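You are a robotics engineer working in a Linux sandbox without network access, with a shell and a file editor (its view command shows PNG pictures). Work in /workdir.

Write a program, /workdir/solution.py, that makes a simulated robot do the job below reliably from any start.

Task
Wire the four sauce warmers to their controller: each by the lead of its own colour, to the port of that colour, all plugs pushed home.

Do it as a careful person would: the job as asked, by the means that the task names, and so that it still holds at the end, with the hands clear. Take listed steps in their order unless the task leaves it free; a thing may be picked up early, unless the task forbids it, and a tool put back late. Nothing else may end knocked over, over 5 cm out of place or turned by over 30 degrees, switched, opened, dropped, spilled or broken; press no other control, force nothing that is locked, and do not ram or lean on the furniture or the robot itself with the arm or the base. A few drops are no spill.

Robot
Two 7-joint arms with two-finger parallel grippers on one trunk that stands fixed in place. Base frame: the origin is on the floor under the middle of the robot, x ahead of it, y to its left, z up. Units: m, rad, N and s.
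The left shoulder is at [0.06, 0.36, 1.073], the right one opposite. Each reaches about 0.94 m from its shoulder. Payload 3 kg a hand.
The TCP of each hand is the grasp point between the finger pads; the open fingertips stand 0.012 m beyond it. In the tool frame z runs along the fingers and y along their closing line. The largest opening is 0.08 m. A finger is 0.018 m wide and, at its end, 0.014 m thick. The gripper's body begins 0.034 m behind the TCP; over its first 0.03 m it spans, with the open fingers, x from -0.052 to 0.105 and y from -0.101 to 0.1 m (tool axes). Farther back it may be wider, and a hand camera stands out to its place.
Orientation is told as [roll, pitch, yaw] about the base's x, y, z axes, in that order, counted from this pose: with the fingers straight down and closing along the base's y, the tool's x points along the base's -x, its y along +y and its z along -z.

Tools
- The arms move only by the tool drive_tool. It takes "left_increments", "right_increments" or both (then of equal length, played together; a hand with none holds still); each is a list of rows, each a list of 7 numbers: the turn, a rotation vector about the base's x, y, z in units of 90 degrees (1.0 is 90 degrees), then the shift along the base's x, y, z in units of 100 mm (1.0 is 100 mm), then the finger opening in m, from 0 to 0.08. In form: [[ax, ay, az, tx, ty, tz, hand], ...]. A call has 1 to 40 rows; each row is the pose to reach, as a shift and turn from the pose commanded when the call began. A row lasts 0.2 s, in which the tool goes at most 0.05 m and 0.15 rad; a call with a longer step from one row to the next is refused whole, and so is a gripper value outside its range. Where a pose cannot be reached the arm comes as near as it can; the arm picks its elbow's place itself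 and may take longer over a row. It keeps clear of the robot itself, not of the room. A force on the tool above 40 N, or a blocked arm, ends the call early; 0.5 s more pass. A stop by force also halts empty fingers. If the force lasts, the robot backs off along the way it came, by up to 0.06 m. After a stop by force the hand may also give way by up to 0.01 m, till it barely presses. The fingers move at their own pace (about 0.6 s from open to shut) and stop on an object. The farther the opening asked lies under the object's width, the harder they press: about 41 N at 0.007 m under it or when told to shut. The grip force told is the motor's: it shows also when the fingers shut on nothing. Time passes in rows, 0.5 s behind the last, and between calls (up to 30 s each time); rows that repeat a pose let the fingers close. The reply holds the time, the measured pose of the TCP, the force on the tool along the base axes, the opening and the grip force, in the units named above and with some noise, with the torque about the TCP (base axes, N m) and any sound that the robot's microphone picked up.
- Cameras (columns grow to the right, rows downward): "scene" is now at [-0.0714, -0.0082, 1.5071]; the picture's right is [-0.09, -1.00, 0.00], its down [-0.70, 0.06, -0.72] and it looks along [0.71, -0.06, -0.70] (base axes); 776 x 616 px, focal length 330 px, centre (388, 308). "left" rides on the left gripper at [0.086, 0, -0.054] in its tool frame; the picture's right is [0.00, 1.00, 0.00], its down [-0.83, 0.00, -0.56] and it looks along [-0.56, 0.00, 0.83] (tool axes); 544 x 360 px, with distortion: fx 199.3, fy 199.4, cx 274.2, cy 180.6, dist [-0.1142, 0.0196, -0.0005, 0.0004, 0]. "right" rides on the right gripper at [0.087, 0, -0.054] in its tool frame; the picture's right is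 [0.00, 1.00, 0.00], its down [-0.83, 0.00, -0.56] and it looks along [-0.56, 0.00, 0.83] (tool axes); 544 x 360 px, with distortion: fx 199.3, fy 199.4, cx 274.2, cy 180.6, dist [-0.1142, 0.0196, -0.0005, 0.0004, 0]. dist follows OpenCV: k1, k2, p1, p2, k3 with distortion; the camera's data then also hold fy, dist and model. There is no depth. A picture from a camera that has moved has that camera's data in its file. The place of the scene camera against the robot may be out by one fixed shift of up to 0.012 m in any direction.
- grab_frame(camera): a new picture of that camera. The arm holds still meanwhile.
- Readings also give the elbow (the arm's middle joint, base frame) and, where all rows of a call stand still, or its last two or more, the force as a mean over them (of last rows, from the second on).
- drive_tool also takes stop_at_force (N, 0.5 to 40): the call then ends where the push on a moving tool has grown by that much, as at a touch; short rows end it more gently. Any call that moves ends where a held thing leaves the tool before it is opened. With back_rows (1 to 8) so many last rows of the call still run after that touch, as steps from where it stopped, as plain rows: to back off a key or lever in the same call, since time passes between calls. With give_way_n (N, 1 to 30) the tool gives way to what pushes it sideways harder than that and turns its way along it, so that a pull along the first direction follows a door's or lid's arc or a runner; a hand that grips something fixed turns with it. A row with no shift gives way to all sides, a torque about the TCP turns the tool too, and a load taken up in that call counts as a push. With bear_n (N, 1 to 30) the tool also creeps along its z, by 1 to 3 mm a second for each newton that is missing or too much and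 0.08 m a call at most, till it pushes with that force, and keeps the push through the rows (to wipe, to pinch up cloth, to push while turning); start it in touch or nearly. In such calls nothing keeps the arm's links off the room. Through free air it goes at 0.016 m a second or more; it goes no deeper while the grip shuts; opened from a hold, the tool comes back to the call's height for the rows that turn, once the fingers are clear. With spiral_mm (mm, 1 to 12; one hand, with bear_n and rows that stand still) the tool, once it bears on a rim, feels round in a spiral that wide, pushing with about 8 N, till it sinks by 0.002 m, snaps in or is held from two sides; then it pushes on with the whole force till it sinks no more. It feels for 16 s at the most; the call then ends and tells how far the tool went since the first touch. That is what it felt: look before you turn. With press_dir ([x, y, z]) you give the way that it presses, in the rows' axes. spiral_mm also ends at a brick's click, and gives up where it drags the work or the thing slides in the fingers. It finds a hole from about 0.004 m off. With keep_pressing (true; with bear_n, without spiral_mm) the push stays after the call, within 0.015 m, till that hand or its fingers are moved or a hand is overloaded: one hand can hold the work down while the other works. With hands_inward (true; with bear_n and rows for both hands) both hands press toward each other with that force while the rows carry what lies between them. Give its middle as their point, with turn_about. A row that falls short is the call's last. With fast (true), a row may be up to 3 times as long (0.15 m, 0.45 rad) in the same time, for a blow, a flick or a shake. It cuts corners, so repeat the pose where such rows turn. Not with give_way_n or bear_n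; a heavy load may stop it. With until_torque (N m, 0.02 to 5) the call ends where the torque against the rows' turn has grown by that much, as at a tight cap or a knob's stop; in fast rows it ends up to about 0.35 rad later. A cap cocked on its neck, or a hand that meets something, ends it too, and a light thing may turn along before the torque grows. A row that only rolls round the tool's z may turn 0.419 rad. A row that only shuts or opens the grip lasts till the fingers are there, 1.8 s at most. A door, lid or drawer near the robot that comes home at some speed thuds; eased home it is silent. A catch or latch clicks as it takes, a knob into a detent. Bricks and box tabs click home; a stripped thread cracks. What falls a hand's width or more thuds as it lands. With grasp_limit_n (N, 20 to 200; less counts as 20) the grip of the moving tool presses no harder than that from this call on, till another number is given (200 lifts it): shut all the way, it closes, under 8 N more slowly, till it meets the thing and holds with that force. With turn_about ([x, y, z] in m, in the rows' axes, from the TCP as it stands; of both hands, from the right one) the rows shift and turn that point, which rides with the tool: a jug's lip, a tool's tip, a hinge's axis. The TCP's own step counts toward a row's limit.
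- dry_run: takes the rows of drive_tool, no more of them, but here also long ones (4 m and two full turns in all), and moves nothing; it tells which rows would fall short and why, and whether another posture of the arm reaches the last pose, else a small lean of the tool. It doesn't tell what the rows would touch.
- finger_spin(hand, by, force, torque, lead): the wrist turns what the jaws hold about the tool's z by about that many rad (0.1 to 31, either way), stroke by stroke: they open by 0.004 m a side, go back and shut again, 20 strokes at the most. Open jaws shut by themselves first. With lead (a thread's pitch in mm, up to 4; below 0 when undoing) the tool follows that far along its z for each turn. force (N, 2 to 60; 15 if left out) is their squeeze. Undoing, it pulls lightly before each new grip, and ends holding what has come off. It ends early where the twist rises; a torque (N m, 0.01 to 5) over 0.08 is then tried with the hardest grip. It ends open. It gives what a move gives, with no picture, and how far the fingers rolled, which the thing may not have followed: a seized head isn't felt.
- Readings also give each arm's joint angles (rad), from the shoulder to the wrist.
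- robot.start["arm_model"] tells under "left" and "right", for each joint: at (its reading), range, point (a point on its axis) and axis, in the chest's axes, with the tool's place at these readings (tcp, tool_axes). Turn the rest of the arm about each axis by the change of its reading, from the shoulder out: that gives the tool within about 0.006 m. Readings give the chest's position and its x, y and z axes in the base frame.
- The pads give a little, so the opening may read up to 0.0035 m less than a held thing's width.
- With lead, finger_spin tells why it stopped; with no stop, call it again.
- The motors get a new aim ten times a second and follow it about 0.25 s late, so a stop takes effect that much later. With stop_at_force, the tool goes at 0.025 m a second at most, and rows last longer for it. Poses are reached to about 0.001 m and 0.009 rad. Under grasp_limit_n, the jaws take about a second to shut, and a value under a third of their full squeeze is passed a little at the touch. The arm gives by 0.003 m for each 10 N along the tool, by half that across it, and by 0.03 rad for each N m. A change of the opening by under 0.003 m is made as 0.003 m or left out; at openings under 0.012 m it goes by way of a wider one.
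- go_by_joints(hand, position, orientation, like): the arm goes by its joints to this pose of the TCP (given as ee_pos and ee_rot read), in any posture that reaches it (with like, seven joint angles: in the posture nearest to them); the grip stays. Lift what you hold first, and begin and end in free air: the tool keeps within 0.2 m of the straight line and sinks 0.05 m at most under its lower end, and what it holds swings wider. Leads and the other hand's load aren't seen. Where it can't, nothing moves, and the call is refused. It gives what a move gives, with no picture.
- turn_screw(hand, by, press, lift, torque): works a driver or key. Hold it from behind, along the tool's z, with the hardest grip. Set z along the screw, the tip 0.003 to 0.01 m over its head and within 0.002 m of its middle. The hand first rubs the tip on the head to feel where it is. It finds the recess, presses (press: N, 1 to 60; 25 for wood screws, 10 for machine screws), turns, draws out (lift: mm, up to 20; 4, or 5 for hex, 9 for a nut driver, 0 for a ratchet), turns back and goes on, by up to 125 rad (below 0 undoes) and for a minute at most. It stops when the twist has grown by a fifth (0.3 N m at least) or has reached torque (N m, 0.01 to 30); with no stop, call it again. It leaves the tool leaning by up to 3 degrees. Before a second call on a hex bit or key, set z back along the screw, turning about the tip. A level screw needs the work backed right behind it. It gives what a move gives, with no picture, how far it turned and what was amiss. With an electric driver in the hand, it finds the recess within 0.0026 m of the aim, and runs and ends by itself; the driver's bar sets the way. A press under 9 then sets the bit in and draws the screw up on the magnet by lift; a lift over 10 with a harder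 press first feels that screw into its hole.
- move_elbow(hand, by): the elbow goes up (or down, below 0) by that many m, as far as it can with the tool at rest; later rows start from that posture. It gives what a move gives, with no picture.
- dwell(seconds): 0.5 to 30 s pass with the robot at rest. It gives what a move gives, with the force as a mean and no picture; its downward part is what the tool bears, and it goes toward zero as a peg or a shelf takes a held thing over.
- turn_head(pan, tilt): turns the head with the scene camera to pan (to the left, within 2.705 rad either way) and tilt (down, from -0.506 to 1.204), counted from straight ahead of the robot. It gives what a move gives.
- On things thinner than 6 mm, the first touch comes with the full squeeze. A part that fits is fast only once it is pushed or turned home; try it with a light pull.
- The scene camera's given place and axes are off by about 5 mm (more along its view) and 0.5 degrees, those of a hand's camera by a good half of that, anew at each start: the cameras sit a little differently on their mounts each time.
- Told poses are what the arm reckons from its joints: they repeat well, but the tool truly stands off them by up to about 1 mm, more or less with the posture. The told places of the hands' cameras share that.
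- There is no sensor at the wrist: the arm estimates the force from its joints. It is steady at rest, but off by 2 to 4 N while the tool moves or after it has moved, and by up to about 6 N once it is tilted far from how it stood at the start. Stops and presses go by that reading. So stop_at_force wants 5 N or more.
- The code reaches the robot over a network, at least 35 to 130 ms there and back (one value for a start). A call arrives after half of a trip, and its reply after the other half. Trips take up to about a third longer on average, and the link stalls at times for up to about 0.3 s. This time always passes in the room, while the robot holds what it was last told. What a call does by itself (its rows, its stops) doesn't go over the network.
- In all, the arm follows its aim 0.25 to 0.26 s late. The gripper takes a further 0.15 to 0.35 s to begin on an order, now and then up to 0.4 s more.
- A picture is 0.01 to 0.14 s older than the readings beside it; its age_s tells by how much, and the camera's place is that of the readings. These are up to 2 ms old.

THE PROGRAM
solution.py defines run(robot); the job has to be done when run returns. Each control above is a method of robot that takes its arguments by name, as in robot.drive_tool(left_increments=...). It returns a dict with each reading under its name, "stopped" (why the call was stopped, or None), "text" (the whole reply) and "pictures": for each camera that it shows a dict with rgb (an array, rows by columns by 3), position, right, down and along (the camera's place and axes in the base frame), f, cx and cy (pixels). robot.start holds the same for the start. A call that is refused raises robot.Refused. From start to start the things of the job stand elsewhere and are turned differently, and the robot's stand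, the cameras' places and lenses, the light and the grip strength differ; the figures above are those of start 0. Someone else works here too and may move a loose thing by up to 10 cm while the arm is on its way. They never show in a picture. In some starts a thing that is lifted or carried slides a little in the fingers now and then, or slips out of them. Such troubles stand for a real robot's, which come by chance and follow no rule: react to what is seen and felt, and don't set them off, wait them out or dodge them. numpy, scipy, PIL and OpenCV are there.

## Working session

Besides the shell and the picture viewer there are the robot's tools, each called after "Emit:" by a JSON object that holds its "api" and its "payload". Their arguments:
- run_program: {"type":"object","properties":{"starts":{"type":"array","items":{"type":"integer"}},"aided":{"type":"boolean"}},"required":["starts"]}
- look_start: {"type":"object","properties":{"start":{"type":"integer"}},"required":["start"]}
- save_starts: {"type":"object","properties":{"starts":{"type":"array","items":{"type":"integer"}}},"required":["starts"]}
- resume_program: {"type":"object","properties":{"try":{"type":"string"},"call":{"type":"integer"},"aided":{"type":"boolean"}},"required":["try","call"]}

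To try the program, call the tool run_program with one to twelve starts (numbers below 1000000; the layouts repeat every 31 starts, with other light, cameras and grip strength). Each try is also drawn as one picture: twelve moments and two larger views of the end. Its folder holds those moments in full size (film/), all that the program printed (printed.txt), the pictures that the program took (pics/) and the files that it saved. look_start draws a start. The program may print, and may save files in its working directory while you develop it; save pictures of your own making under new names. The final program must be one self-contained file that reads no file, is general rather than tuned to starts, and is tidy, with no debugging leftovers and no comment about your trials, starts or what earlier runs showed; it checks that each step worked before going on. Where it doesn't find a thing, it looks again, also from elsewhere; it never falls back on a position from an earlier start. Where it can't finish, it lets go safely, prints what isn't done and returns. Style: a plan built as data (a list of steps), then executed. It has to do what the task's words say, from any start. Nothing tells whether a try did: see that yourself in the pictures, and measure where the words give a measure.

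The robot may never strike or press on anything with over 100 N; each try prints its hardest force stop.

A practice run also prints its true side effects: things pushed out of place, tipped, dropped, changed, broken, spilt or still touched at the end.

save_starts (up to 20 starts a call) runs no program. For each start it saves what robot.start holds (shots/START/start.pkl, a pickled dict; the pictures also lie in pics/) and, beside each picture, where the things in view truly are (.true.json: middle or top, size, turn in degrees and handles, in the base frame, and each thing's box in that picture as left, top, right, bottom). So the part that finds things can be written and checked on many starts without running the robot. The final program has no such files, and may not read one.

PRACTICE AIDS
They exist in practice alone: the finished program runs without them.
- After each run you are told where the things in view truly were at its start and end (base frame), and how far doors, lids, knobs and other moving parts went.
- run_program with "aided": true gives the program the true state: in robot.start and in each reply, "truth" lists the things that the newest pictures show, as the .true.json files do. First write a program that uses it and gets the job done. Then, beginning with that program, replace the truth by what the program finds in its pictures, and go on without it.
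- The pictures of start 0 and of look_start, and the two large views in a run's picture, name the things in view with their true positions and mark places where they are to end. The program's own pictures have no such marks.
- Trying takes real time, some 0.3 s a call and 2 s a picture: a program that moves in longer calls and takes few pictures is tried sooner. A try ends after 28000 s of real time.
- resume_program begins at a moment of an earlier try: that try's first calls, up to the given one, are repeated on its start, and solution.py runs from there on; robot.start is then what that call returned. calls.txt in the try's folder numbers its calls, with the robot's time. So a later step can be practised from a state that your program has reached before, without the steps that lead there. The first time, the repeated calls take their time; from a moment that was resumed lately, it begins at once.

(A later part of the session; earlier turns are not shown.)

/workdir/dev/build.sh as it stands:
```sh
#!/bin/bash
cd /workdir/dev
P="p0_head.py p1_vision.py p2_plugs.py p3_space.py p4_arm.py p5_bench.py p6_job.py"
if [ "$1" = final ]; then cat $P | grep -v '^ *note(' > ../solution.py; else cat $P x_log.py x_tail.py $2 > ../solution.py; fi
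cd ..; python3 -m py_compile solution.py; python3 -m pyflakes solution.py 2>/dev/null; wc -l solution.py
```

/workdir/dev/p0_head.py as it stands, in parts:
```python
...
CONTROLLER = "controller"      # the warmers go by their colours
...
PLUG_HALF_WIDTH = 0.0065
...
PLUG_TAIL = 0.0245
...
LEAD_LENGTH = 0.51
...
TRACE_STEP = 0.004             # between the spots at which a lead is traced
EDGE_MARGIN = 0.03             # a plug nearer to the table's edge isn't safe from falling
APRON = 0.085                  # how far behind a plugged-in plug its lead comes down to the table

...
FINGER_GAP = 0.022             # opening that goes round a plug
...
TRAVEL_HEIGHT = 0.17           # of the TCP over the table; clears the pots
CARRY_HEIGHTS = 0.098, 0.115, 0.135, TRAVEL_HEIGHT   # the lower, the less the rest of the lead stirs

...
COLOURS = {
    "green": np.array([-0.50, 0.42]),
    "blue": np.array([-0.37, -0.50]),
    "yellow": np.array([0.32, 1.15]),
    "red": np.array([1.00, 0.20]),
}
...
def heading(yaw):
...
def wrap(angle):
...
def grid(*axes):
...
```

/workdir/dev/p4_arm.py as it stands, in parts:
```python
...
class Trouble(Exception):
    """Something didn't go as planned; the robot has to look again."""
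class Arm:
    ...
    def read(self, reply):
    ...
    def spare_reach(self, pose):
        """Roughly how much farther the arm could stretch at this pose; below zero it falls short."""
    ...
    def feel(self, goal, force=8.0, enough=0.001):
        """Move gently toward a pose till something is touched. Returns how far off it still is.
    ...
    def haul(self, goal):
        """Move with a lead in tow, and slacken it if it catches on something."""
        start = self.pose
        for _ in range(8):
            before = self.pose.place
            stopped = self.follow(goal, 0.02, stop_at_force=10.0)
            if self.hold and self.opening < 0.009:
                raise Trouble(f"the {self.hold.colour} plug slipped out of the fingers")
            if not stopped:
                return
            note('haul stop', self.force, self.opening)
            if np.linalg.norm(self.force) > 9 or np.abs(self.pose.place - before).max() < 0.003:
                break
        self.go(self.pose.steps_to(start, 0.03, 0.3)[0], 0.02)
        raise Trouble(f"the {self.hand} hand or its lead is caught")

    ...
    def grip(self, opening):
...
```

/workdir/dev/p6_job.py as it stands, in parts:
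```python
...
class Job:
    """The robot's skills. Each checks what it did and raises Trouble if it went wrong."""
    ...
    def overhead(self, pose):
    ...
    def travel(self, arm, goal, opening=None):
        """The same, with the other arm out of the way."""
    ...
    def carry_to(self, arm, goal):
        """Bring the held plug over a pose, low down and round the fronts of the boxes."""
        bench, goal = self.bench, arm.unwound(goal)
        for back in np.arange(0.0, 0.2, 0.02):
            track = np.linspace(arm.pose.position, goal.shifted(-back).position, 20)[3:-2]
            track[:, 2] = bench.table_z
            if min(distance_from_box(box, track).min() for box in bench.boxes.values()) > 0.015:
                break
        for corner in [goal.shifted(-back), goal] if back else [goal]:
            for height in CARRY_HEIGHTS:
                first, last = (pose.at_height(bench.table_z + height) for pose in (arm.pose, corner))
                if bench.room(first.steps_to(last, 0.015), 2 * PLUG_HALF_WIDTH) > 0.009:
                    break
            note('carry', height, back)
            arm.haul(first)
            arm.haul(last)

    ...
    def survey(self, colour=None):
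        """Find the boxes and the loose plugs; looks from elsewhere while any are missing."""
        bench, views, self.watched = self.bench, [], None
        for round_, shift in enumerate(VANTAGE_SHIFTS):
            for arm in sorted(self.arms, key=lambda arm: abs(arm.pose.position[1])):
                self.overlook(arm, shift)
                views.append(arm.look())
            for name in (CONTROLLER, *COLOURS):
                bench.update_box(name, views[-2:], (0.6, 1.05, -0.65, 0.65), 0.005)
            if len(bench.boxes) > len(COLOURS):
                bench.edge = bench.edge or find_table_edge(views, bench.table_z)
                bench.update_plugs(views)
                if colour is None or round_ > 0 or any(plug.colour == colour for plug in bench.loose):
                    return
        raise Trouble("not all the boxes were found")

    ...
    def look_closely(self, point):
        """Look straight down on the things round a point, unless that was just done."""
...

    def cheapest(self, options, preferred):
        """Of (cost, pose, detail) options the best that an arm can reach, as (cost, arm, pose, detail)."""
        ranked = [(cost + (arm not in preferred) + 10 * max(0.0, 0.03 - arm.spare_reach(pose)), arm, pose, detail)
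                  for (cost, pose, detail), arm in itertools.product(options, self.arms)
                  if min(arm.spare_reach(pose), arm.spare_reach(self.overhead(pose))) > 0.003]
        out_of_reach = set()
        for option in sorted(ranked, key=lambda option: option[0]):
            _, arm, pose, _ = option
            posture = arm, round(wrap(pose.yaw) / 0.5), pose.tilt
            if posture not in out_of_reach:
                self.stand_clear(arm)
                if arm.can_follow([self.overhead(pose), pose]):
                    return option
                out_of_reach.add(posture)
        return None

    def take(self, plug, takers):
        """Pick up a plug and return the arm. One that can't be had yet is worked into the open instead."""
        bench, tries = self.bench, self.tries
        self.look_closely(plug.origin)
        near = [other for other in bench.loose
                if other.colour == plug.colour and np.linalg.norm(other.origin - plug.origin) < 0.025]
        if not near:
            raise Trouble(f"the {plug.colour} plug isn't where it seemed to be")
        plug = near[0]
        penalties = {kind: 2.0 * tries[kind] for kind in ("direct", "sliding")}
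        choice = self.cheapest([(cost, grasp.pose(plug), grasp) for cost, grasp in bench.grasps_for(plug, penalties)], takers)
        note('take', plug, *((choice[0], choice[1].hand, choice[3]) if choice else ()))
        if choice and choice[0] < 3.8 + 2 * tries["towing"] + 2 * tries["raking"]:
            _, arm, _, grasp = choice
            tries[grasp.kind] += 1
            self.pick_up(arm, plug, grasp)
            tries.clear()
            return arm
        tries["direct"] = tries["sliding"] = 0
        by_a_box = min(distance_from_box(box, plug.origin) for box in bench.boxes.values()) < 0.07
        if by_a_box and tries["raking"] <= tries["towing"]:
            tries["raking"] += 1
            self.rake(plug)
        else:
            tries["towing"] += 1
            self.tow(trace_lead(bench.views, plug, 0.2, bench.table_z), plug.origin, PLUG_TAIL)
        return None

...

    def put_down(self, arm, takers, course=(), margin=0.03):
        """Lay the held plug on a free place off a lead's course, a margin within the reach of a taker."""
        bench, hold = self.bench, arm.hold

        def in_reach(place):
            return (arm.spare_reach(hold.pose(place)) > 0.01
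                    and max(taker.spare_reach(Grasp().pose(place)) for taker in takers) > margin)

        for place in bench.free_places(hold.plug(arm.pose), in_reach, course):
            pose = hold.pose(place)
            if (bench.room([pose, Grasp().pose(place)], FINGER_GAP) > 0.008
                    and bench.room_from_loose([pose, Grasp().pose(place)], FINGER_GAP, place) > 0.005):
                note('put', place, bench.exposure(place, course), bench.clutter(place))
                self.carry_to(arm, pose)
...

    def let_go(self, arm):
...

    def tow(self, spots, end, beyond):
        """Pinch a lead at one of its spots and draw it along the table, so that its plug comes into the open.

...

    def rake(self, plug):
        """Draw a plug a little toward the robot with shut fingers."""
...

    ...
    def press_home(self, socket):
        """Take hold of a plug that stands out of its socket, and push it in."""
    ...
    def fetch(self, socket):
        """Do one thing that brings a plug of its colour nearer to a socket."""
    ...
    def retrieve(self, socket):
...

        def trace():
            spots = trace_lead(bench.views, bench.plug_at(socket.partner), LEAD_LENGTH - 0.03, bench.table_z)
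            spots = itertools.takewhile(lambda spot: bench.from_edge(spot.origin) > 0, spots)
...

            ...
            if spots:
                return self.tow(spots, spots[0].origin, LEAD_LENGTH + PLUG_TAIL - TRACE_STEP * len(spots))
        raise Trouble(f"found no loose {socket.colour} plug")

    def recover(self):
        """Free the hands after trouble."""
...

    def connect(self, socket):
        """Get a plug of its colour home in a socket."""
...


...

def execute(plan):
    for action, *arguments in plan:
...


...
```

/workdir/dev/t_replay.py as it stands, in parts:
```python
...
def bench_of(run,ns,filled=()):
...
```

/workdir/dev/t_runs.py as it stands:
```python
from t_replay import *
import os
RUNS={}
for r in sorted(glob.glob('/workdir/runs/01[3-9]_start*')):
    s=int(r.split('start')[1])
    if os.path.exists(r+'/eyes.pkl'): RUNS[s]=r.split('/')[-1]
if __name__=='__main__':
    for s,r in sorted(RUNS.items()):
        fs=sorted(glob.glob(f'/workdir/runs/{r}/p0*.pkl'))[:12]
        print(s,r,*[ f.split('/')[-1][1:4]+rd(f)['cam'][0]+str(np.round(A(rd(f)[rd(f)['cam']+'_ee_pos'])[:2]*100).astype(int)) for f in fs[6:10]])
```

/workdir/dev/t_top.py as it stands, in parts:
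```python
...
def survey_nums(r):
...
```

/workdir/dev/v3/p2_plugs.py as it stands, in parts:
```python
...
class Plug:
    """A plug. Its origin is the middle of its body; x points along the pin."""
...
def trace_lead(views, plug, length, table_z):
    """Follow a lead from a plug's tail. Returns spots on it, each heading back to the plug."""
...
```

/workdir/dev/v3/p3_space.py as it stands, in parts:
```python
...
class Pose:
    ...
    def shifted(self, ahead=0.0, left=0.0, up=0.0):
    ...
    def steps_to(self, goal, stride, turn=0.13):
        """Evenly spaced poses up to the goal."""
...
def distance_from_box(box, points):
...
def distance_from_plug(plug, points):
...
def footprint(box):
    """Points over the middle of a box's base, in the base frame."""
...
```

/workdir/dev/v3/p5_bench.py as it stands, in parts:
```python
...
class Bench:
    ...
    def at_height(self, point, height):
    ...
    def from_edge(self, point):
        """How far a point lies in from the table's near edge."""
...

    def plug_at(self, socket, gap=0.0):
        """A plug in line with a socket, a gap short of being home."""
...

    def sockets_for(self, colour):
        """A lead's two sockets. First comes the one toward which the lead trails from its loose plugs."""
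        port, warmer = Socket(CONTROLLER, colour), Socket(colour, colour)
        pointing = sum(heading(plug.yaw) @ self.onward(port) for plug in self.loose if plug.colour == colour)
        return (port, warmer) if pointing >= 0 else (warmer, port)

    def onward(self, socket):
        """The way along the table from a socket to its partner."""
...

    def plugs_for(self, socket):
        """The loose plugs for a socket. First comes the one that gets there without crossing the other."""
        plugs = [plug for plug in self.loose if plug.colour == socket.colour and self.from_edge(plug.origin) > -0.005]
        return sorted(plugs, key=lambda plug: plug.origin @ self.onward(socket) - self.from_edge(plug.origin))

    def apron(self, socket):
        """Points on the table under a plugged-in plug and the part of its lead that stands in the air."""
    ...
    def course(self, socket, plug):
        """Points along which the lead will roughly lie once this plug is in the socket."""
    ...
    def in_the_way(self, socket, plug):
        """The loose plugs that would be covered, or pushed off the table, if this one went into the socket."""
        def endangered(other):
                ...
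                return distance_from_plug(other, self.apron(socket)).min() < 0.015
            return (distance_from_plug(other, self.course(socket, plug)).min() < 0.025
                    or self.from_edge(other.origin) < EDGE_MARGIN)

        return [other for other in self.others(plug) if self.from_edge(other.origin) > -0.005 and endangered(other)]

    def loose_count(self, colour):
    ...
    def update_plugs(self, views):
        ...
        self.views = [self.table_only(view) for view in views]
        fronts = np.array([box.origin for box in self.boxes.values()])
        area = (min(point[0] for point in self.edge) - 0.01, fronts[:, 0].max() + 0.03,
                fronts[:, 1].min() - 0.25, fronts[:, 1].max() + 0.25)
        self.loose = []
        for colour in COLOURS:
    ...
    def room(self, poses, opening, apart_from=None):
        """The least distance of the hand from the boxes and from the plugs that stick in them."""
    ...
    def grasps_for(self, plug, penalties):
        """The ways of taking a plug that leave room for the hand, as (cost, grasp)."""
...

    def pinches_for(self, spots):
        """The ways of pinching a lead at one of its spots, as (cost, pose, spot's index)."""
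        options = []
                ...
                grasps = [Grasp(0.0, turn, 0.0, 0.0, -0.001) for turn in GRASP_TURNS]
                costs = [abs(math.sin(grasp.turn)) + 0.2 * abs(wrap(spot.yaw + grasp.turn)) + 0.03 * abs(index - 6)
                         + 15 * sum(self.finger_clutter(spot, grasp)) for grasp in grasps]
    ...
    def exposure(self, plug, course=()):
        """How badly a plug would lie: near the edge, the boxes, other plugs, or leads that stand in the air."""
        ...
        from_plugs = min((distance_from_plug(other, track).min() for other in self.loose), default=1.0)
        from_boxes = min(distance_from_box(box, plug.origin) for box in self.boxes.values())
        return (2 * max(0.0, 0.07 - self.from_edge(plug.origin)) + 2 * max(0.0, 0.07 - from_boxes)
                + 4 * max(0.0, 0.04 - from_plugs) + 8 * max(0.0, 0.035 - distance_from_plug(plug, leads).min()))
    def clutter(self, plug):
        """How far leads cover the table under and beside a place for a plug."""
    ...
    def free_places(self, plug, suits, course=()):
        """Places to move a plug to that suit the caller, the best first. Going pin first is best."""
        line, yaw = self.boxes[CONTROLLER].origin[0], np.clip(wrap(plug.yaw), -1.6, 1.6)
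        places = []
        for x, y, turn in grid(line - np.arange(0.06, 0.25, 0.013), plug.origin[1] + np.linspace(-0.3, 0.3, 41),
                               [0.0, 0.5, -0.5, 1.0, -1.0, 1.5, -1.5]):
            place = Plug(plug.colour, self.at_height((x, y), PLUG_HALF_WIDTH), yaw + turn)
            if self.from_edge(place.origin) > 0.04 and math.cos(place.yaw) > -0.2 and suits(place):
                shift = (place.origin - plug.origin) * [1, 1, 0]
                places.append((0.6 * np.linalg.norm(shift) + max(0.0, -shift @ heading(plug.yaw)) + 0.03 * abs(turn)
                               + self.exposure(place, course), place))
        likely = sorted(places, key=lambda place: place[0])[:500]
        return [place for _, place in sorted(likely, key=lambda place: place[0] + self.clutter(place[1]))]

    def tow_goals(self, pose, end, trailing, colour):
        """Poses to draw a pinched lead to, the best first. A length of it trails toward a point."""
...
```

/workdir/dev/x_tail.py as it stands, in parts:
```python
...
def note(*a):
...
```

View /workdir/dev/a.png

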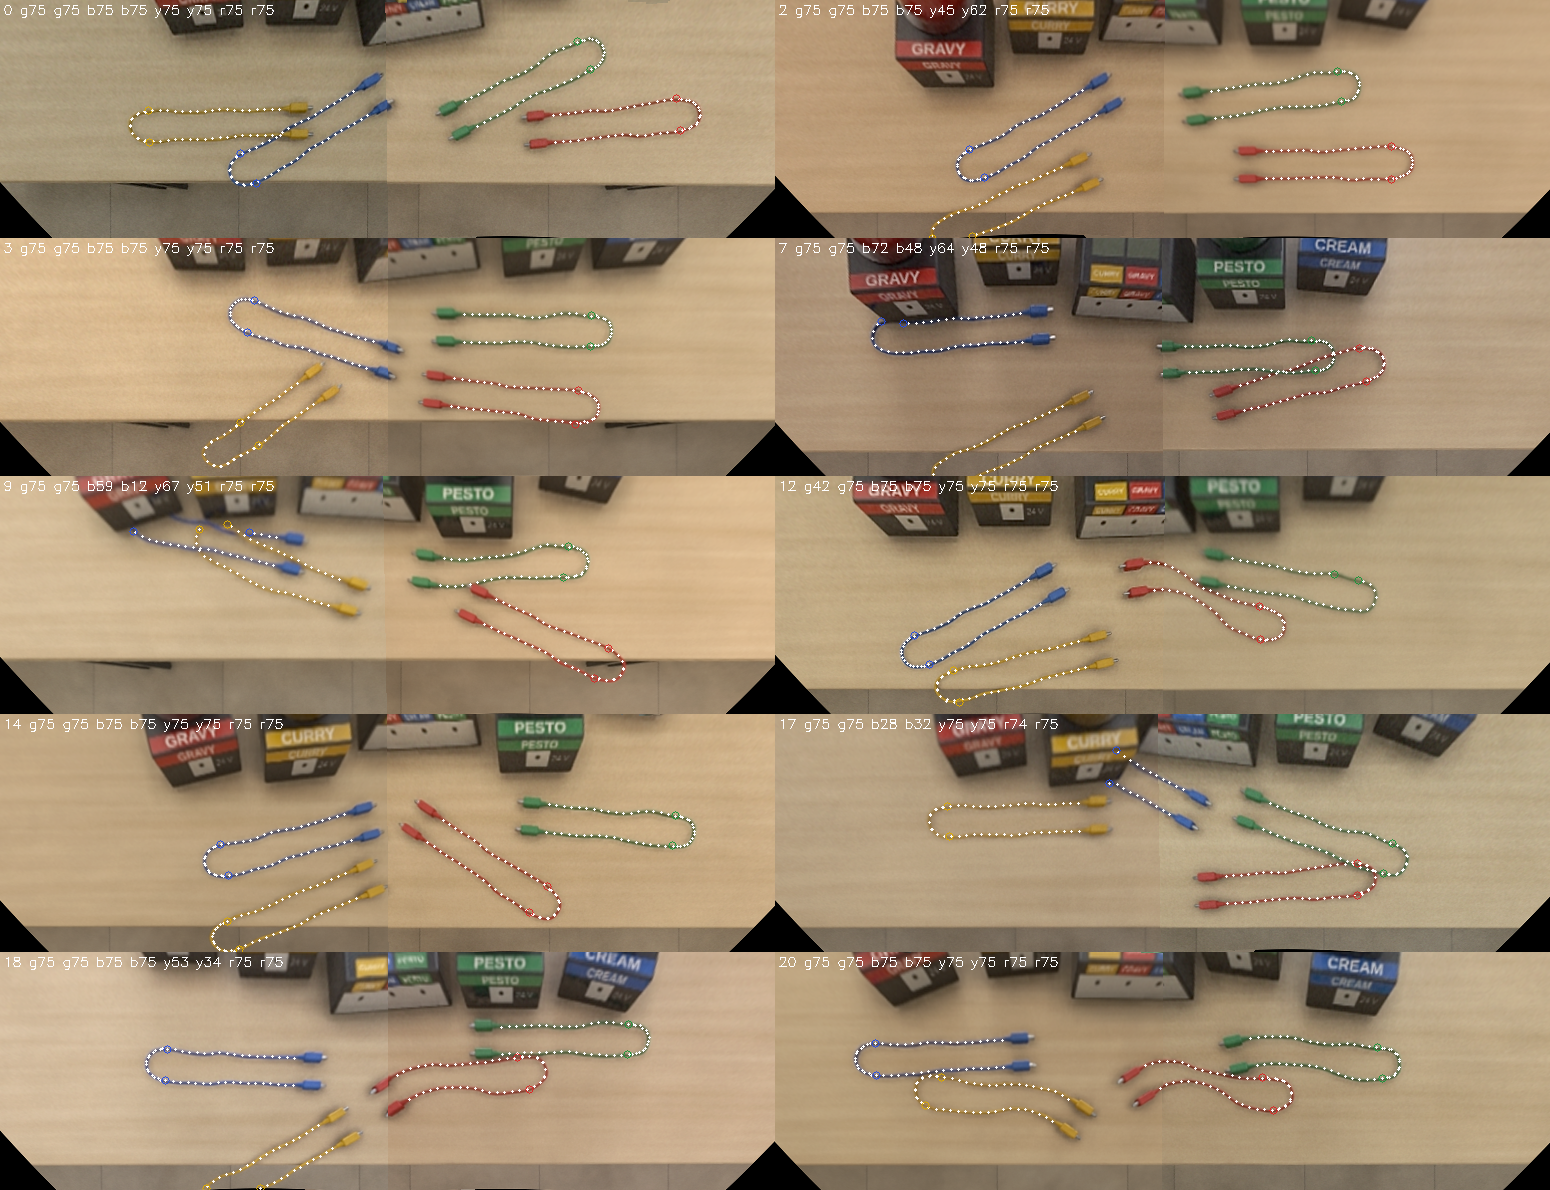

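```bash
cd /workdir/dev && mkdir -p v3t && cp p*.py v3t/ && grep -h "pinched" /workdir/runs/*/log.txt | awk '{print $2}' | tr '\n' ' '; python3 - <<'EOF'
import re
def sub(f,a,b,n=1):
    s=open(f).read(); assert s.count(a)>=1,(f,a); assert n!=1 or s.count(a)==1,(f,a,s.count(a)); open(f,'w').write(s.replace(a,b))
sub('p0_head.py','''APRON = 0.085 ''','''TABLE_END = 0.7                # how far to either side of the controller the table is used
ASIDE = 0.36                   # a plug farther out than this is clear of the leads being wired
APRON = 0.085 ''')
sub('p4_arm.py','''        for _ in range(8):
            before = self.pose.place
            stopped''','''        for _ in range(2):
            stopped''')
sub('p4_arm.py','''            if np.linalg.norm(self.force) > 9 or np.abs(self.pose.place - before).max() < 0.003:
                break''','''            if np.linalg.norm(self.force) > 9:
                break''')
# bench
sub('p5_bench.py','''    def plug_at(self, socket, gap=0.0):''','''    def from_middle(self, point):
        """How far a point lies to the left of the controller."""
        return point[1] - self.boxes[CONTROLLER].origin[1]

    def from_boxes(self, points):
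        return np.min([distance_from_box(box, points) for box in self.boxes.values()], axis=0)

    def plug_at(self, socket, gap=0.0):''')
sub('p5_bench.py','''        pointing = sum(heading(plug.yaw) @ self.onward(port) for plug in self.loose if plug.colour == colour)''',
'''        pointing = sum(heading(plug.yaw) @ self.onward(port) for plug in self.plugs_of(colour))''')
sub('p5_bench.py','''    def plugs_for(self, socket):
        """The loose plugs for a socket. First comes the one that gets there without crossing the other."""
        plugs = [plug for plug in self.loose if plug.colour == socket.colour and self.from_edge(plug.origin) > -0.005]
        return sorted(plugs, key=lambda plug: plug.origin @ self.onward(socket) - self.from_edge(plug.origin))
''','''    def plugs_of(self, colour):
        return [plug for plug in self.loose if plug.colour == colour and self.from_edge(plug.origin) > -0.005]

    def plugs_for(self, socket):
        """The loose plugs for a socket. First comes the one that gets there without crossing the other."""
        return sorted(self.plugs_of(socket.colour),
                      key=lambda plug: plug.origin @ self.onward(socket) - self.from_edge(plug.origin))

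    def trace(self, plug, length=0.6 * LEAD_LENGTH):
        return trace_lead(self.views, plug, length, self.table_z)

    def pinned(self, colour):
        """Where a loose lead runs under a box, as (length of lead up to there, plug, point), the shortest first."""
        places = []
        for plug in self.plugs_of(colour):
            points = np.array([plug.origin, *(spot.origin for spot in self.trace(plug))])
            gaps = self.from_boxes(points)
            gaps[-1] -= 0.012 * (len(points) * TRACE_STEP < 0.6 * LEAD_LENGTH)
            places += [(index * TRACE_STEP, plug, points[index]) for index in np.flatnonzero(gaps < 0.003)[:1]]
        return sorted(places, key=lambda place: place[0])
''')
sub('p5_bench.py','''        """The loose plugs that would be covered, or pushed off the table, if this one went into the socket."""''',
'''        """The loose plugs that would be covered, dragged or pushed off the table if this one went into the socket."""''')
sub('p5_bench.py','''            return (distance_from_plug(other, self.course(socket, plug)).min() < 0.025
''','''            return (distance_from_plug(other, self.course(socket, plug)).min() < 0.025
                    or np.linalg.norm(other.origin - self.apron(socket)[-1]) > 0.65 * LEAD_LENGTH
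''')
sub('p5_bench.py','''        fronts = np.array([box.origin for box in self.boxes.values()])
        area = (min(point[0] for point in self.edge) - 0.01, fronts[:, 0].max() + 0.03,
                fronts[:, 1].min() - 0.25, fronts[:, 1].max() + 0.25)
''','''        middle = self.boxes[CONTROLLER].origin[1]
        area = (min(point[0] for point in self.edge) - 0.01, max(box.origin[0] for box in self.boxes.values()) + 0.03,
                middle - TABLE_END - 0.03, middle + TABLE_END + 0.03)
''')
sub('p5_bench.py','''    def pinches_for(self, spots):
        """The ways of pinching a lead at one of its spots, as (cost, pose, spot's index)."""''','''    def pinches_for(self, spots, best):
        """The ways of pinching a lead at a spot near the one with the best index, as (cost, pose, index)."""''')
sub('p5_bench.py','0.03 * abs(index - 6)','0.03 * abs(index - best)')
sub('p5_bench.py','''        from_boxes = min(distance_from_box(box, plug.origin) for box in self.boxes.values())
        return (2 * max(0.0, 0.07 - self.from_edge(plug.origin)) + 2 * max(0.0, 0.07 - from_boxes)''',
'''        return (2 * max(0.0, 0.07 - self.from_edge(plug.origin)) + 2 * max(0.0, 0.07 - self.from_boxes(plug.origin))''')
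sub('p5_bench.py','''        line, yaw = self.boxes[CONTROLLER].origin[0], np.clip(wrap(plug.yaw), -1.6, 1.6)
        places = []
        for x, y, turn in grid(line - np.arange(0.06, 0.25, 0.013), plug.origin[1] + np.linspace(-0.3, 0.3, 41),
                               [0.0, 0.5, -0.5, 1.0, -1.0, 1.5, -1.5]):
            place = Plug(plug.colour, self.at_height((x, y), PLUG_HALF_WIDTH), yaw + turn)
            if self.from_edge(place.origin) > 0.04 and math.cos(place.yaw) > -0.2 and suits(place):
                shift = (place.origin - plug.origin) * [1, 1, 0]
                places.append((0.6 * np.linalg.norm(shift) + max(0.0, -shift @ heading(plug.yaw)) + 0.03 * abs(turn)
                               + self.exposure(place, course), place))
        likely = sorted(places, key=lambda place: place[0])[:500]
        return [place for _, place in sorted(likely, key=lambda place: place[0] + self.clutter(place[1]))]
''','''        def effort(place):
            shift = (place.origin - plug.origin) * [1, 1, 0]
            return (0.6 * np.linalg.norm(shift) + max(0.0, -shift @ heading(plug.yaw))
                    + 0.03 * abs(wrap(place.yaw - plug.yaw)))

        places = [Plug(plug.colour, self.at_height(self.boxes[CONTROLLER].origin[:2] + (x, y), PLUG_HALF_WIDTH), yaw)
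                  for x, y, yaw in grid(-np.arange(0.06, 0.25, 0.013), np.linspace(-0.6, 0.6, 81), np.linspace(-1.5, 1.5, 7))]
        places = (place for place in sorted(places, key=effort) if self.from_edge(place.origin) > 0.04 and suits(place))
        costs = [(effort(place) + self.exposure(place, course), place) for place in itertools.islice(places, 2000)]
        likely = sorted(costs, key=lambda pair: pair[0])[:500]
        return [place for _, place in sorted(likely, key=lambda pair: pair[0] + self.clutter(pair[1]))]

    def way_aside(self, pose, side):
        """Poses that lead from this one along the front of the table to its end; none if there is no room."""
        for lane, slope in grid([0.09, 0.075, 0.06], [1.0, 0.0]):
            inward = lane - self.from_edge(pose.position)
            outward = TABLE_END - side * self.from_middle(pose.position)
            first, last = (replace(pose, position=pose.position + [inward, side * way, 0.0])
                           for way in (min(slope * abs(inward), outward), outward))
            if self.room(pose.steps_to(first, 0.015) + first.steps_to(last, 0.03), 0.0) > 0.003:
                return [pose, first, last]
        return []
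''')
# job
sub('p6_job.py','''            if min(distance_from_box(box, track).min() for box in bench.boxes.values()) > 0.015:''','''            if bench.from_boxes(track).min() > 0.015:''')
sub('p6_job.py','''                if colour is None or round_ > 0 or any(plug.colour == colour for plug in bench.loose):''',
'''                if colour is None or round_ > 0 or len(bench.plugs_of(colour)) == bench.loose_count(colour):''')
sub('p6_job.py','''    def cheapest(self, options, preferred):
        """Of (cost, pose, detail) options the best that an arm can reach, as (cost, arm, pose, detail)."""
        ranked = [(cost + (arm not in preferred) + 10 * max(0.0, 0.03 - arm.spare_reach(pose)), arm, pose, detail)
                  for (cost, pose, detail), arm in itertools.product(options, self.arms)''','''    def cheapest(self, options, arms, preferred=()):
        """Of (cost, pose, detail) options the best that an arm can reach, as (cost, arm, pose, detail)."""
        ranked = [(cost + (arm not in preferred) + 10 * max(0.0, 0.03 - arm.spare_reach(pose)), arm, pose, detail)
                  for (cost, pose, detail), arm in itertools.product(options, arms)''')
sub('p6_job.py','''        choice = self.cheapest([(cost, grasp.pose(plug), grasp) for cost, grasp in bench.grasps_for(plug, penalties)], takers)
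''','''        options = [(cost, grasp.pose(plug), grasp) for cost, grasp in bench.grasps_for(plug, penalties)]
        choice = self.cheapest(options, self.arms, takers)
''')
sub('p6_job.py','''        by_a_box = min(distance_from_box(box, plug.origin) for box in bench.boxes.values()) < 0.07
        if by_a_box and tries["raking"] <= tries["towing"]:''','''        if bench.from_boxes(plug.origin) < 0.07 and tries["raking"] <= tries["towing"]:''')
sub('p6_job.py','''self.tow(trace_lead(bench.views, plug, 0.2, bench.table_z), plug.origin, PLUG_TAIL)''','''self.draw_out(bench.trace(plug, 0.2), plug.origin, PLUG_TAIL)''')
sub('p6_job.py','''    def put_down(self, arm, takers, course=(), margin=0.03):
        """Lay the held plug on a free place off a lead's course, a margin within the reach of a taker."""
        bench, hold = self.bench, arm.hold

        def in_reach(place):
            return (arm.spare_reach(hold.pose(place)) > 0.01
''','''    def put_down(self, arm, takers, course=(), margin=0.03, suits=lambda place: True):
        """Lay the held plug on a free place off a lead's course, a margin within the reach of a taker."""
        bench, hold = self.bench, arm.hold

        def in_reach(place):
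            return (suits(place) and arm.spare_reach(hold.pose(place)) > 0.01
''')
s=open('p6_job.py').read()
i=s.index('    def tow(self, spots, end, beyond):'); j=s.index('    def rake(self, plug):')
s=s[:i]+'''    def tow(self, arm, pinch, way):
        """Pinch a lead, draw it through some poses just over the table, and lay it down."""
        self.travel(arm, pinch, FINGER_GAP)
        if arm.feel(pinch, 6.0, 0.003) > 0.005:
            raise Trouble("the fingers met something beside the lead")
        arm.grip(0.0)
        note('pinched', arm.opening)
        try:
            for pose in way:
                arm.haul(pose)
            arm.feel(way[-1].at_height(pinch.position[2] + 0.004))
        finally:
            self.let_go(arm)

    def draw_out(self, spots, end, beyond):
        """Tow a lead by one of its spots, so that its plug comes into the open.

        The spots lead back to the end, where the plug lies or the lead leaves the table;
        beyond is the length of lead from the first spot on.
        """
        bench = self.bench
        choice = self.cheapest(bench.pinches_for(spots, 6), self.arms)
        if choice is None:
            raise Trouble("there is no room to pinch the lead")
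        _, arm, pinch, index = choice
        lifted = pinch.shifted(up=TOW_HEIGHT)
        goals = bench.tow_goals(lifted, end, beyond + TRACE_STEP * index, spots[0].colour)
        goal = next((goal for goal in goals if arm.spare_reach(goal) > 0.01), None)
        note('tow', choice[0], arm.hand, pinch, index, goal)
        if goal is None:
            raise Trouble(f"there is no room to draw the {spots[0].colour} lead out")
        self.tow(arm, pinch, [lifted, goal])

    def draw_aside(self, colour, arm):
        """Tow a lead by its middle to the arm's end of the table."""
        bench = self.bench

        def pinches():
            middle = LEAD_LENGTH / 2 / TRACE_STEP
            options = [option for plug in bench.plugs_of(colour) for option in bench.pinches_for(bench.trace(plug), middle)]
            ways = ((cost, pinch, bench.way_aside(pinch.shifted(up=TOW_HEIGHT), arm.side))
                    for cost, pinch, _ in sorted(options, key=lambda option: option[0]))
            return list(itertools.islice((option for option in ways if option[2] and arm.spare_reach(option[2][-1]) > 0.01), 30))

        for _, pinch, _ in pinches()[:1]:
            self.look_closely(bench.at_height(pinch.position, 0.0))
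        choice = self.cheapest(pinches(), [arm])
        if choice is None:
            raise Trouble(f"there is no room to pinch the {colour} lead")
        note('aside', choice[0], *choice[2:3], *choice[3][1:])
        self.tow(arm, *choice[2:])

    def pull_out(self, arm, point, length):
        """Free a held lead from under a box. Drawn straight up, it doesn't drag the box along."""
        bench, start = self.bench, arm.pose
        box = min(bench.boxes.values(), key=lambda box: distance_from_box(box, point))
        away = (point - footprint(box).mean(0)) * [1, 1, 0]
        tail = arm.hold.plug(start).origin - PLUG_TAIL * heading(arm.hold.plug(start).yaw)
        shift = (point + 0.03 * away / np.linalg.norm(away) - tail) * [1, 1, 0]
        arm.hold = replace(arm.hold, sure=False)
        arm.haul(start.shifted(up=0.015))
        corners = [self.overhead(replace(start, position=start.position + share * shift)) for share in (1, 0.75, 0.5, 0.25, 0)]
        corner = next((pose for pose in corners if bench.room(arm.pose.steps_to(pose, 0.01), 2 * PLUG_HALF_WIDTH) > 0.003),
                      corners[-1])
        note('pull', start, corner, corners[0], length)
        arm.haul(corner)
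        arm.haul(corners[0].at_height(bench.table_z + max(length, TRAVEL_HEIGHT)))
        arm.haul(self.overhead(start.shifted(0.04)))

'''+s[j:]
open('p6_job.py','w').write(s)
sub('p6_job.py','''            spots = trace_lead(bench.views, bench.plug_at(socket.partner), LEAD_LENGTH - 0.03, bench.table_z)''','''            spots = bench.trace(bench.plug_at(socket.partner), LEAD_LENGTH - 0.03)''')
sub('p6_job.py','return self.tow(spots, spots[0].origin,','return self.draw_out(spots, spots[0].origin,')
sub('p0_head.py','''CARRY_HEIGHTS =''','''TOW_HEIGHT = 0.015             # by which a pinched lead is lifted
CARRY_HEIGHTS =''')
s=open('p6_job.py').read()
i=s.index('    def connect(self, socket):')
s=s[:i]+'''    @contextlib.contextmanager
    def attempt(self):
        """One try at something; after trouble the hands are freed for the next."""
        try:
            yield
        except Trouble as trouble:
            note('TROUBLE', trouble)
            self.recover()

    # -------- the steps of the plan

    def set_aside(self, colour):
        """Get a lead out to the nearer end of the table, so that the others aren't laid over it."""
        bench, side = self.bench, 0
        for count in range(5):
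            self.survey(colour)
            plugs = bench.plugs_of(colour)
            side = side or np.sign(sum(bench.from_middle(plug.origin - 0.15 * heading(plug.yaw)) for plug in plugs))
            inner = [plug for plug in plugs if side * bench.from_middle(plug.origin) < ASIDE]
            note('set aside', *plugs)
            if not inner:
                return
            arms = [arm for arm in self.arms if arm.side == side]
            with self.attempt():
                if count < 2:
                    self.draw_aside(colour, arms[0])
                elif arm := self.take(inner[0], arms):
                    self.put_down(arm, arms, suits=lambda place: side * bench.from_middle(place.origin) > ASIDE + 0.06)

    def free_lead(self, colour):
        """Make sure that no box stands on a lead."""
        bench = self.bench
        for _ in range(3):
            self.survey(colour)
            places = bench.pinned(colour)
            note('pinned', *itertools.chain(*places))
            if not places:
                return
            _, plug, point = places[0]
            with self.attempt():
                if arm := self.take(plug, self.arms):
                    self.pull_out(arm, point, min(LEAD_LENGTH + 0.04 - places[-1][0], 0.4))
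                    self.put_down(arm, self.arms)

    def connect(self, socket):
        """Get a plug of its colour home in a socket."""
        bench = self.bench
        self.tries.clear()
        for _ in range(12):
            if socket in bench.home or socket in bench.filled and self.pressed[socket] >= 3:
                break
            with self.attempt():
                self.press_home(socket) if socket in bench.filled else self.fetch(socket)
        if socket not in bench.home:
            raise Trouble(f"no plug is home in {socket}")


def wiring_plan(job):
    """The steps. The leads of the warmers on the left wait at the table's ends while the others are wired;
    on each side the inner warmer comes first. At last each socket is checked once more."""
    bench = job.bench
    place = {colour: bench.from_middle(bench.boxes[colour].origin) for colour in COLOURS}
    colours = sorted(COLOURS, key=lambda colour: (place[colour] > 0, abs(place[colour])))
    sockets = {colour: bench.sockets_for(colour) for colour in colours}
    plan = [(job.set_aside, colour) for colour in colours if place[colour] > 0]
    for colour in colours:
        plan += [(job.free_lead, colour)] + [(job.connect, socket) for socket in sockets[colour]]
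    for socket in itertools.chain(*sockets.values()):
        plan += [(job.inspect, socket), (job.connect, socket)]
    return plan


'''+s[s.index('def execute(plan):'):]
open('p6_job.py','w').write(s)
EOF
./build.sh dev
cat > t_aside.py <<'EOF'
from t_top import *
O=[];L=[]
for s in map(int,sys.argv[1:]) if sys.argv[1:] else sorted(RUNS):
    r=RUNS[s]; t0=time.time(); b=bench_of(r,survey_nums(r)); t1=time.time()
    txt=[f'{c}:'+','.join(f'{l:.2f}' for l,_,_ in b.pinned(c)) for c in COLOURS if b.pinned(c)]
    mg={c[0]:round(1000*min([b.from_boxes(A([q.origin for q in b.trace(p)] or [p.origin])).min() for p in b.plugs_of(c)] or [1])) for c in COLOURS}
    for c,side in (('yellow',1),('red',-1)):
        op=[o for p in b.plugs_of(c) for o in b.pinches_for(b.trace(p),63.75)]
        for cost,pin,ix in sorted(op,key=lambda o:o[0]):
            w=b.way_aside(pin.shifted(up=TOW_HEIGHT),side)
            if w: txt.append(f'{c[0]} c{cost:.1f} i{ix} y{math.degrees(wrap(pin.yaw)):.0f} lane{b.from_edge(w[1].position):.3f}'); break
        else: txt.append(c[0]+' none')
    print(s,len(b.loose),{k:v for k,v in mg.items() if v<30},*txt,f'{t1-t0:.0f}s {time.time()-t1:.0f}s',sep=' | ')
EOF
python3 t_aside.py
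```

```text
0.0027 0.0021 0.0021 0.0024 0.0027 0.0030 0.0030 0.0024 0.0030 0.0024 0.0000 0.0024 0.0024 0.0020 0.0020 0.0030 0.0020 0.0022 0.0022 0.0022 0.0029 0.0000 0.0025 0.0029 0.0029 0.0032 0.0029 0.0028 0.0028 0.0000 0.0031 0.0028 0.0031 0.0022 0.0019 0.0022 0.0023 0.0023 0.0023 0.0023 0.0023 0.0023 0.0026 0.0022 0.0020 0.0023 0.0029 0.0023 0.0027 0.0000 0.0018 0.0021 0.0024 0.0030 0.0000 0.0021 0.0023 0.0026 0.0030 0.0023 0.0000 0.0032 0.0000 0.0027 0.0023 0.0104 0.0036 0.0025 0.0126 0.0026 0.0029 0.0025 0.0029 0.0026 0.0025 0.0027 0.0027 0.0027 0.0027 0.0027 0.0024 0.0027 0.0024 0.0027 0.0027 0.0027 0.0054 0.0030 0.0033 0.0027 0.0027 0.0000 0.0030 0.0027 0.0027 0.0027 0.0027 0.0027 0.0027 0.0027 0.0027 0.0000 0.0036 0.0033 0.0000 0.0027 0.0024 0.0000 0.0036 0.0033 0.0024 0.0027 0.0027 0.0024 0.0033 0.0000 0.0036 0.0024 0.0027 0.0027 0.0024 0.0024 0.0024 0.0027 0.0030 0.0024 0.0027 0.0027 0.0030 0.0024 0.0027 0.0027 0.0024 0.0000 0.0026 0.0029 0.0032 0.0029 0.0026 0.0026 0.0026 0.0026 0.0026 0.0026 0.0026 0.0026 0.0000 0.0058 0.0026 0.0035 0.0029 0.0026 0.0026 0.0026 0.0026 0.0029 0.0021 0.0023 0.0023 0.0026 0.0021 0.0026 0.0021 0.0021 0.0021 0.0021 0.0023 0.0029 0.0023 0.0026 0.0026 0.0021 0.0023 0.0021 0.0026 0.0018 0.0021 0.0031 0.0024 0.0027 0.0021 2035 solution.py
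0 | 8 | {} | y c0.0 i63 y1 lane0.090 | r c0.0 i63 y-3 lane0.090 | 3s 2s
1 | 8 | {'g': 0} | green:0.15,0.25 | y c0.1 i65 y-6 lane0.090 | r c0.1 i61 y2 lane0.090 | 3s 2s
2 | 8 | {} | y c1.0 i37 y-67 lane0.090 | r c0.0 i63 y7 lane0.090 | 2s 1s
3 | 8 | {} | y c1.5 i19 y-56 lane0.090 | r c0.0 i63 y2 lane0.090 | 2s 1s
4 | 8 | {'b': 2} | blue:0.20,0.29 | y c0.0 i65 y-1 lane0.090 | r c1.0 i51 y80 lane0.090 | 2s 1s
5 | 8 | {} | y c0.1 i61 y3 lane0.090 | r c0.0 i65 y-3 lane0.090 | 2s 1s
7 | 8 | {'b': 0} | blue:0.10,0.29 | y c1.1 i35 y-62 lane0.090 | r c0.0 i63 y1 lane0.090 | 2s 1s
8 | 8 | {'g': 26} | y c0.1 i63 y9 lane0.090 | r c0.1 i63 y-9 lane0.090 | 2s 1s
9 | 8 | {'g': 23, 'b': 4, 'y': 7} | blue:0.24 | yellow:0.20,0.27 | y c1.2 i31 y62 lane0.090 | r c0.6 i73 y60 lane0.090 | 2s 1s
10 | 8 | {'b': 26, 'y': 24} | y c0.7 i69 y16 lane0.090 | r c0.1 i63 y-11 lane0.090 | 2s 2s
11 | 8 | {'g': 4, 'b': 24} | y c0.0 i63 y7 lane0.090 | r c0.1 i63 y-9 lane0.090 | 2s 2s
12 | 8 | {} | y c0.3 i67 y-28 lane0.090 | r c0.1 i61 y-1 lane0.090 | 2s 2s
14 | 8 | {} | y c0.7 i49 y-65 lane0.090 | r c0.0 i65 y-2 lane0.090 | 3s 2s
16 | 8 | {'g': 26} | y c0.0 i63 y-6 lane0.090 | r c1.4 i27 y82 lane0.090 | 3s 2s
17 | 8 | {'b': 1, 'y': 23} | blue:0.11,0.13 | y c0.0 i63 y2 lane0.090 | r c0.1 i65 y-15 lane0.090 | 2s 2s
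18 | 8 | {'g': 13} | y c1.4 i25 y-59 lane0.090 | r c0.1 i63 y10 lane0.090 | 3s 2s
19 | 8 | {} | y c0.7 i51 y71 lane0.090 | r c0.1 i63 y-10 lane0.090 | 2s 2s
20 | 8 | {} | y c0.1 i65 y-13 lane0.090 | r c0.0 i63 y5 lane0.090 | 3s 2s
21 | 8 | {} | y c0.0 i63 y-5 lane0.090 | r c0.0 i63 y-2 lane0.090 | 2s 2s
22 | 8 | {'g': 26, 'y': 15} | y c1.4 i25 y66 lane0.090 | r c0.0 i63 y4 lane0.090 | 2s 2s
24 | 8 | {'b': 16} | y c0.1 i65 y-4 lane0.090 | r c0.0 i63 y2 lane0.090 | 2s 2s
26 | 8 | {} | y c0.0 i63 y-2 lane0.090 | r c0.1 i65 y5 lane0.090 | 3s 2s
```

```bash
cd /workdir/dev && cat > e_aside.py <<'EOF'
def _run(robot):
    job = Job(robot)
    execute([(job.calibrate,), (job.survey,), (job.feel_table,)])
    plan = [s for s in wiring_plan(job) if s[0].__name__ == 'set_aside' or s[0].__name__ == 'free_lead' and s[1] in ('green', 'blue')]
    execute(plan + [(job.survey,)])
    note('end', *job.bench.loose)
EOF
./build.sh dev e_aside.py
```

```text
2041 solution.py
```

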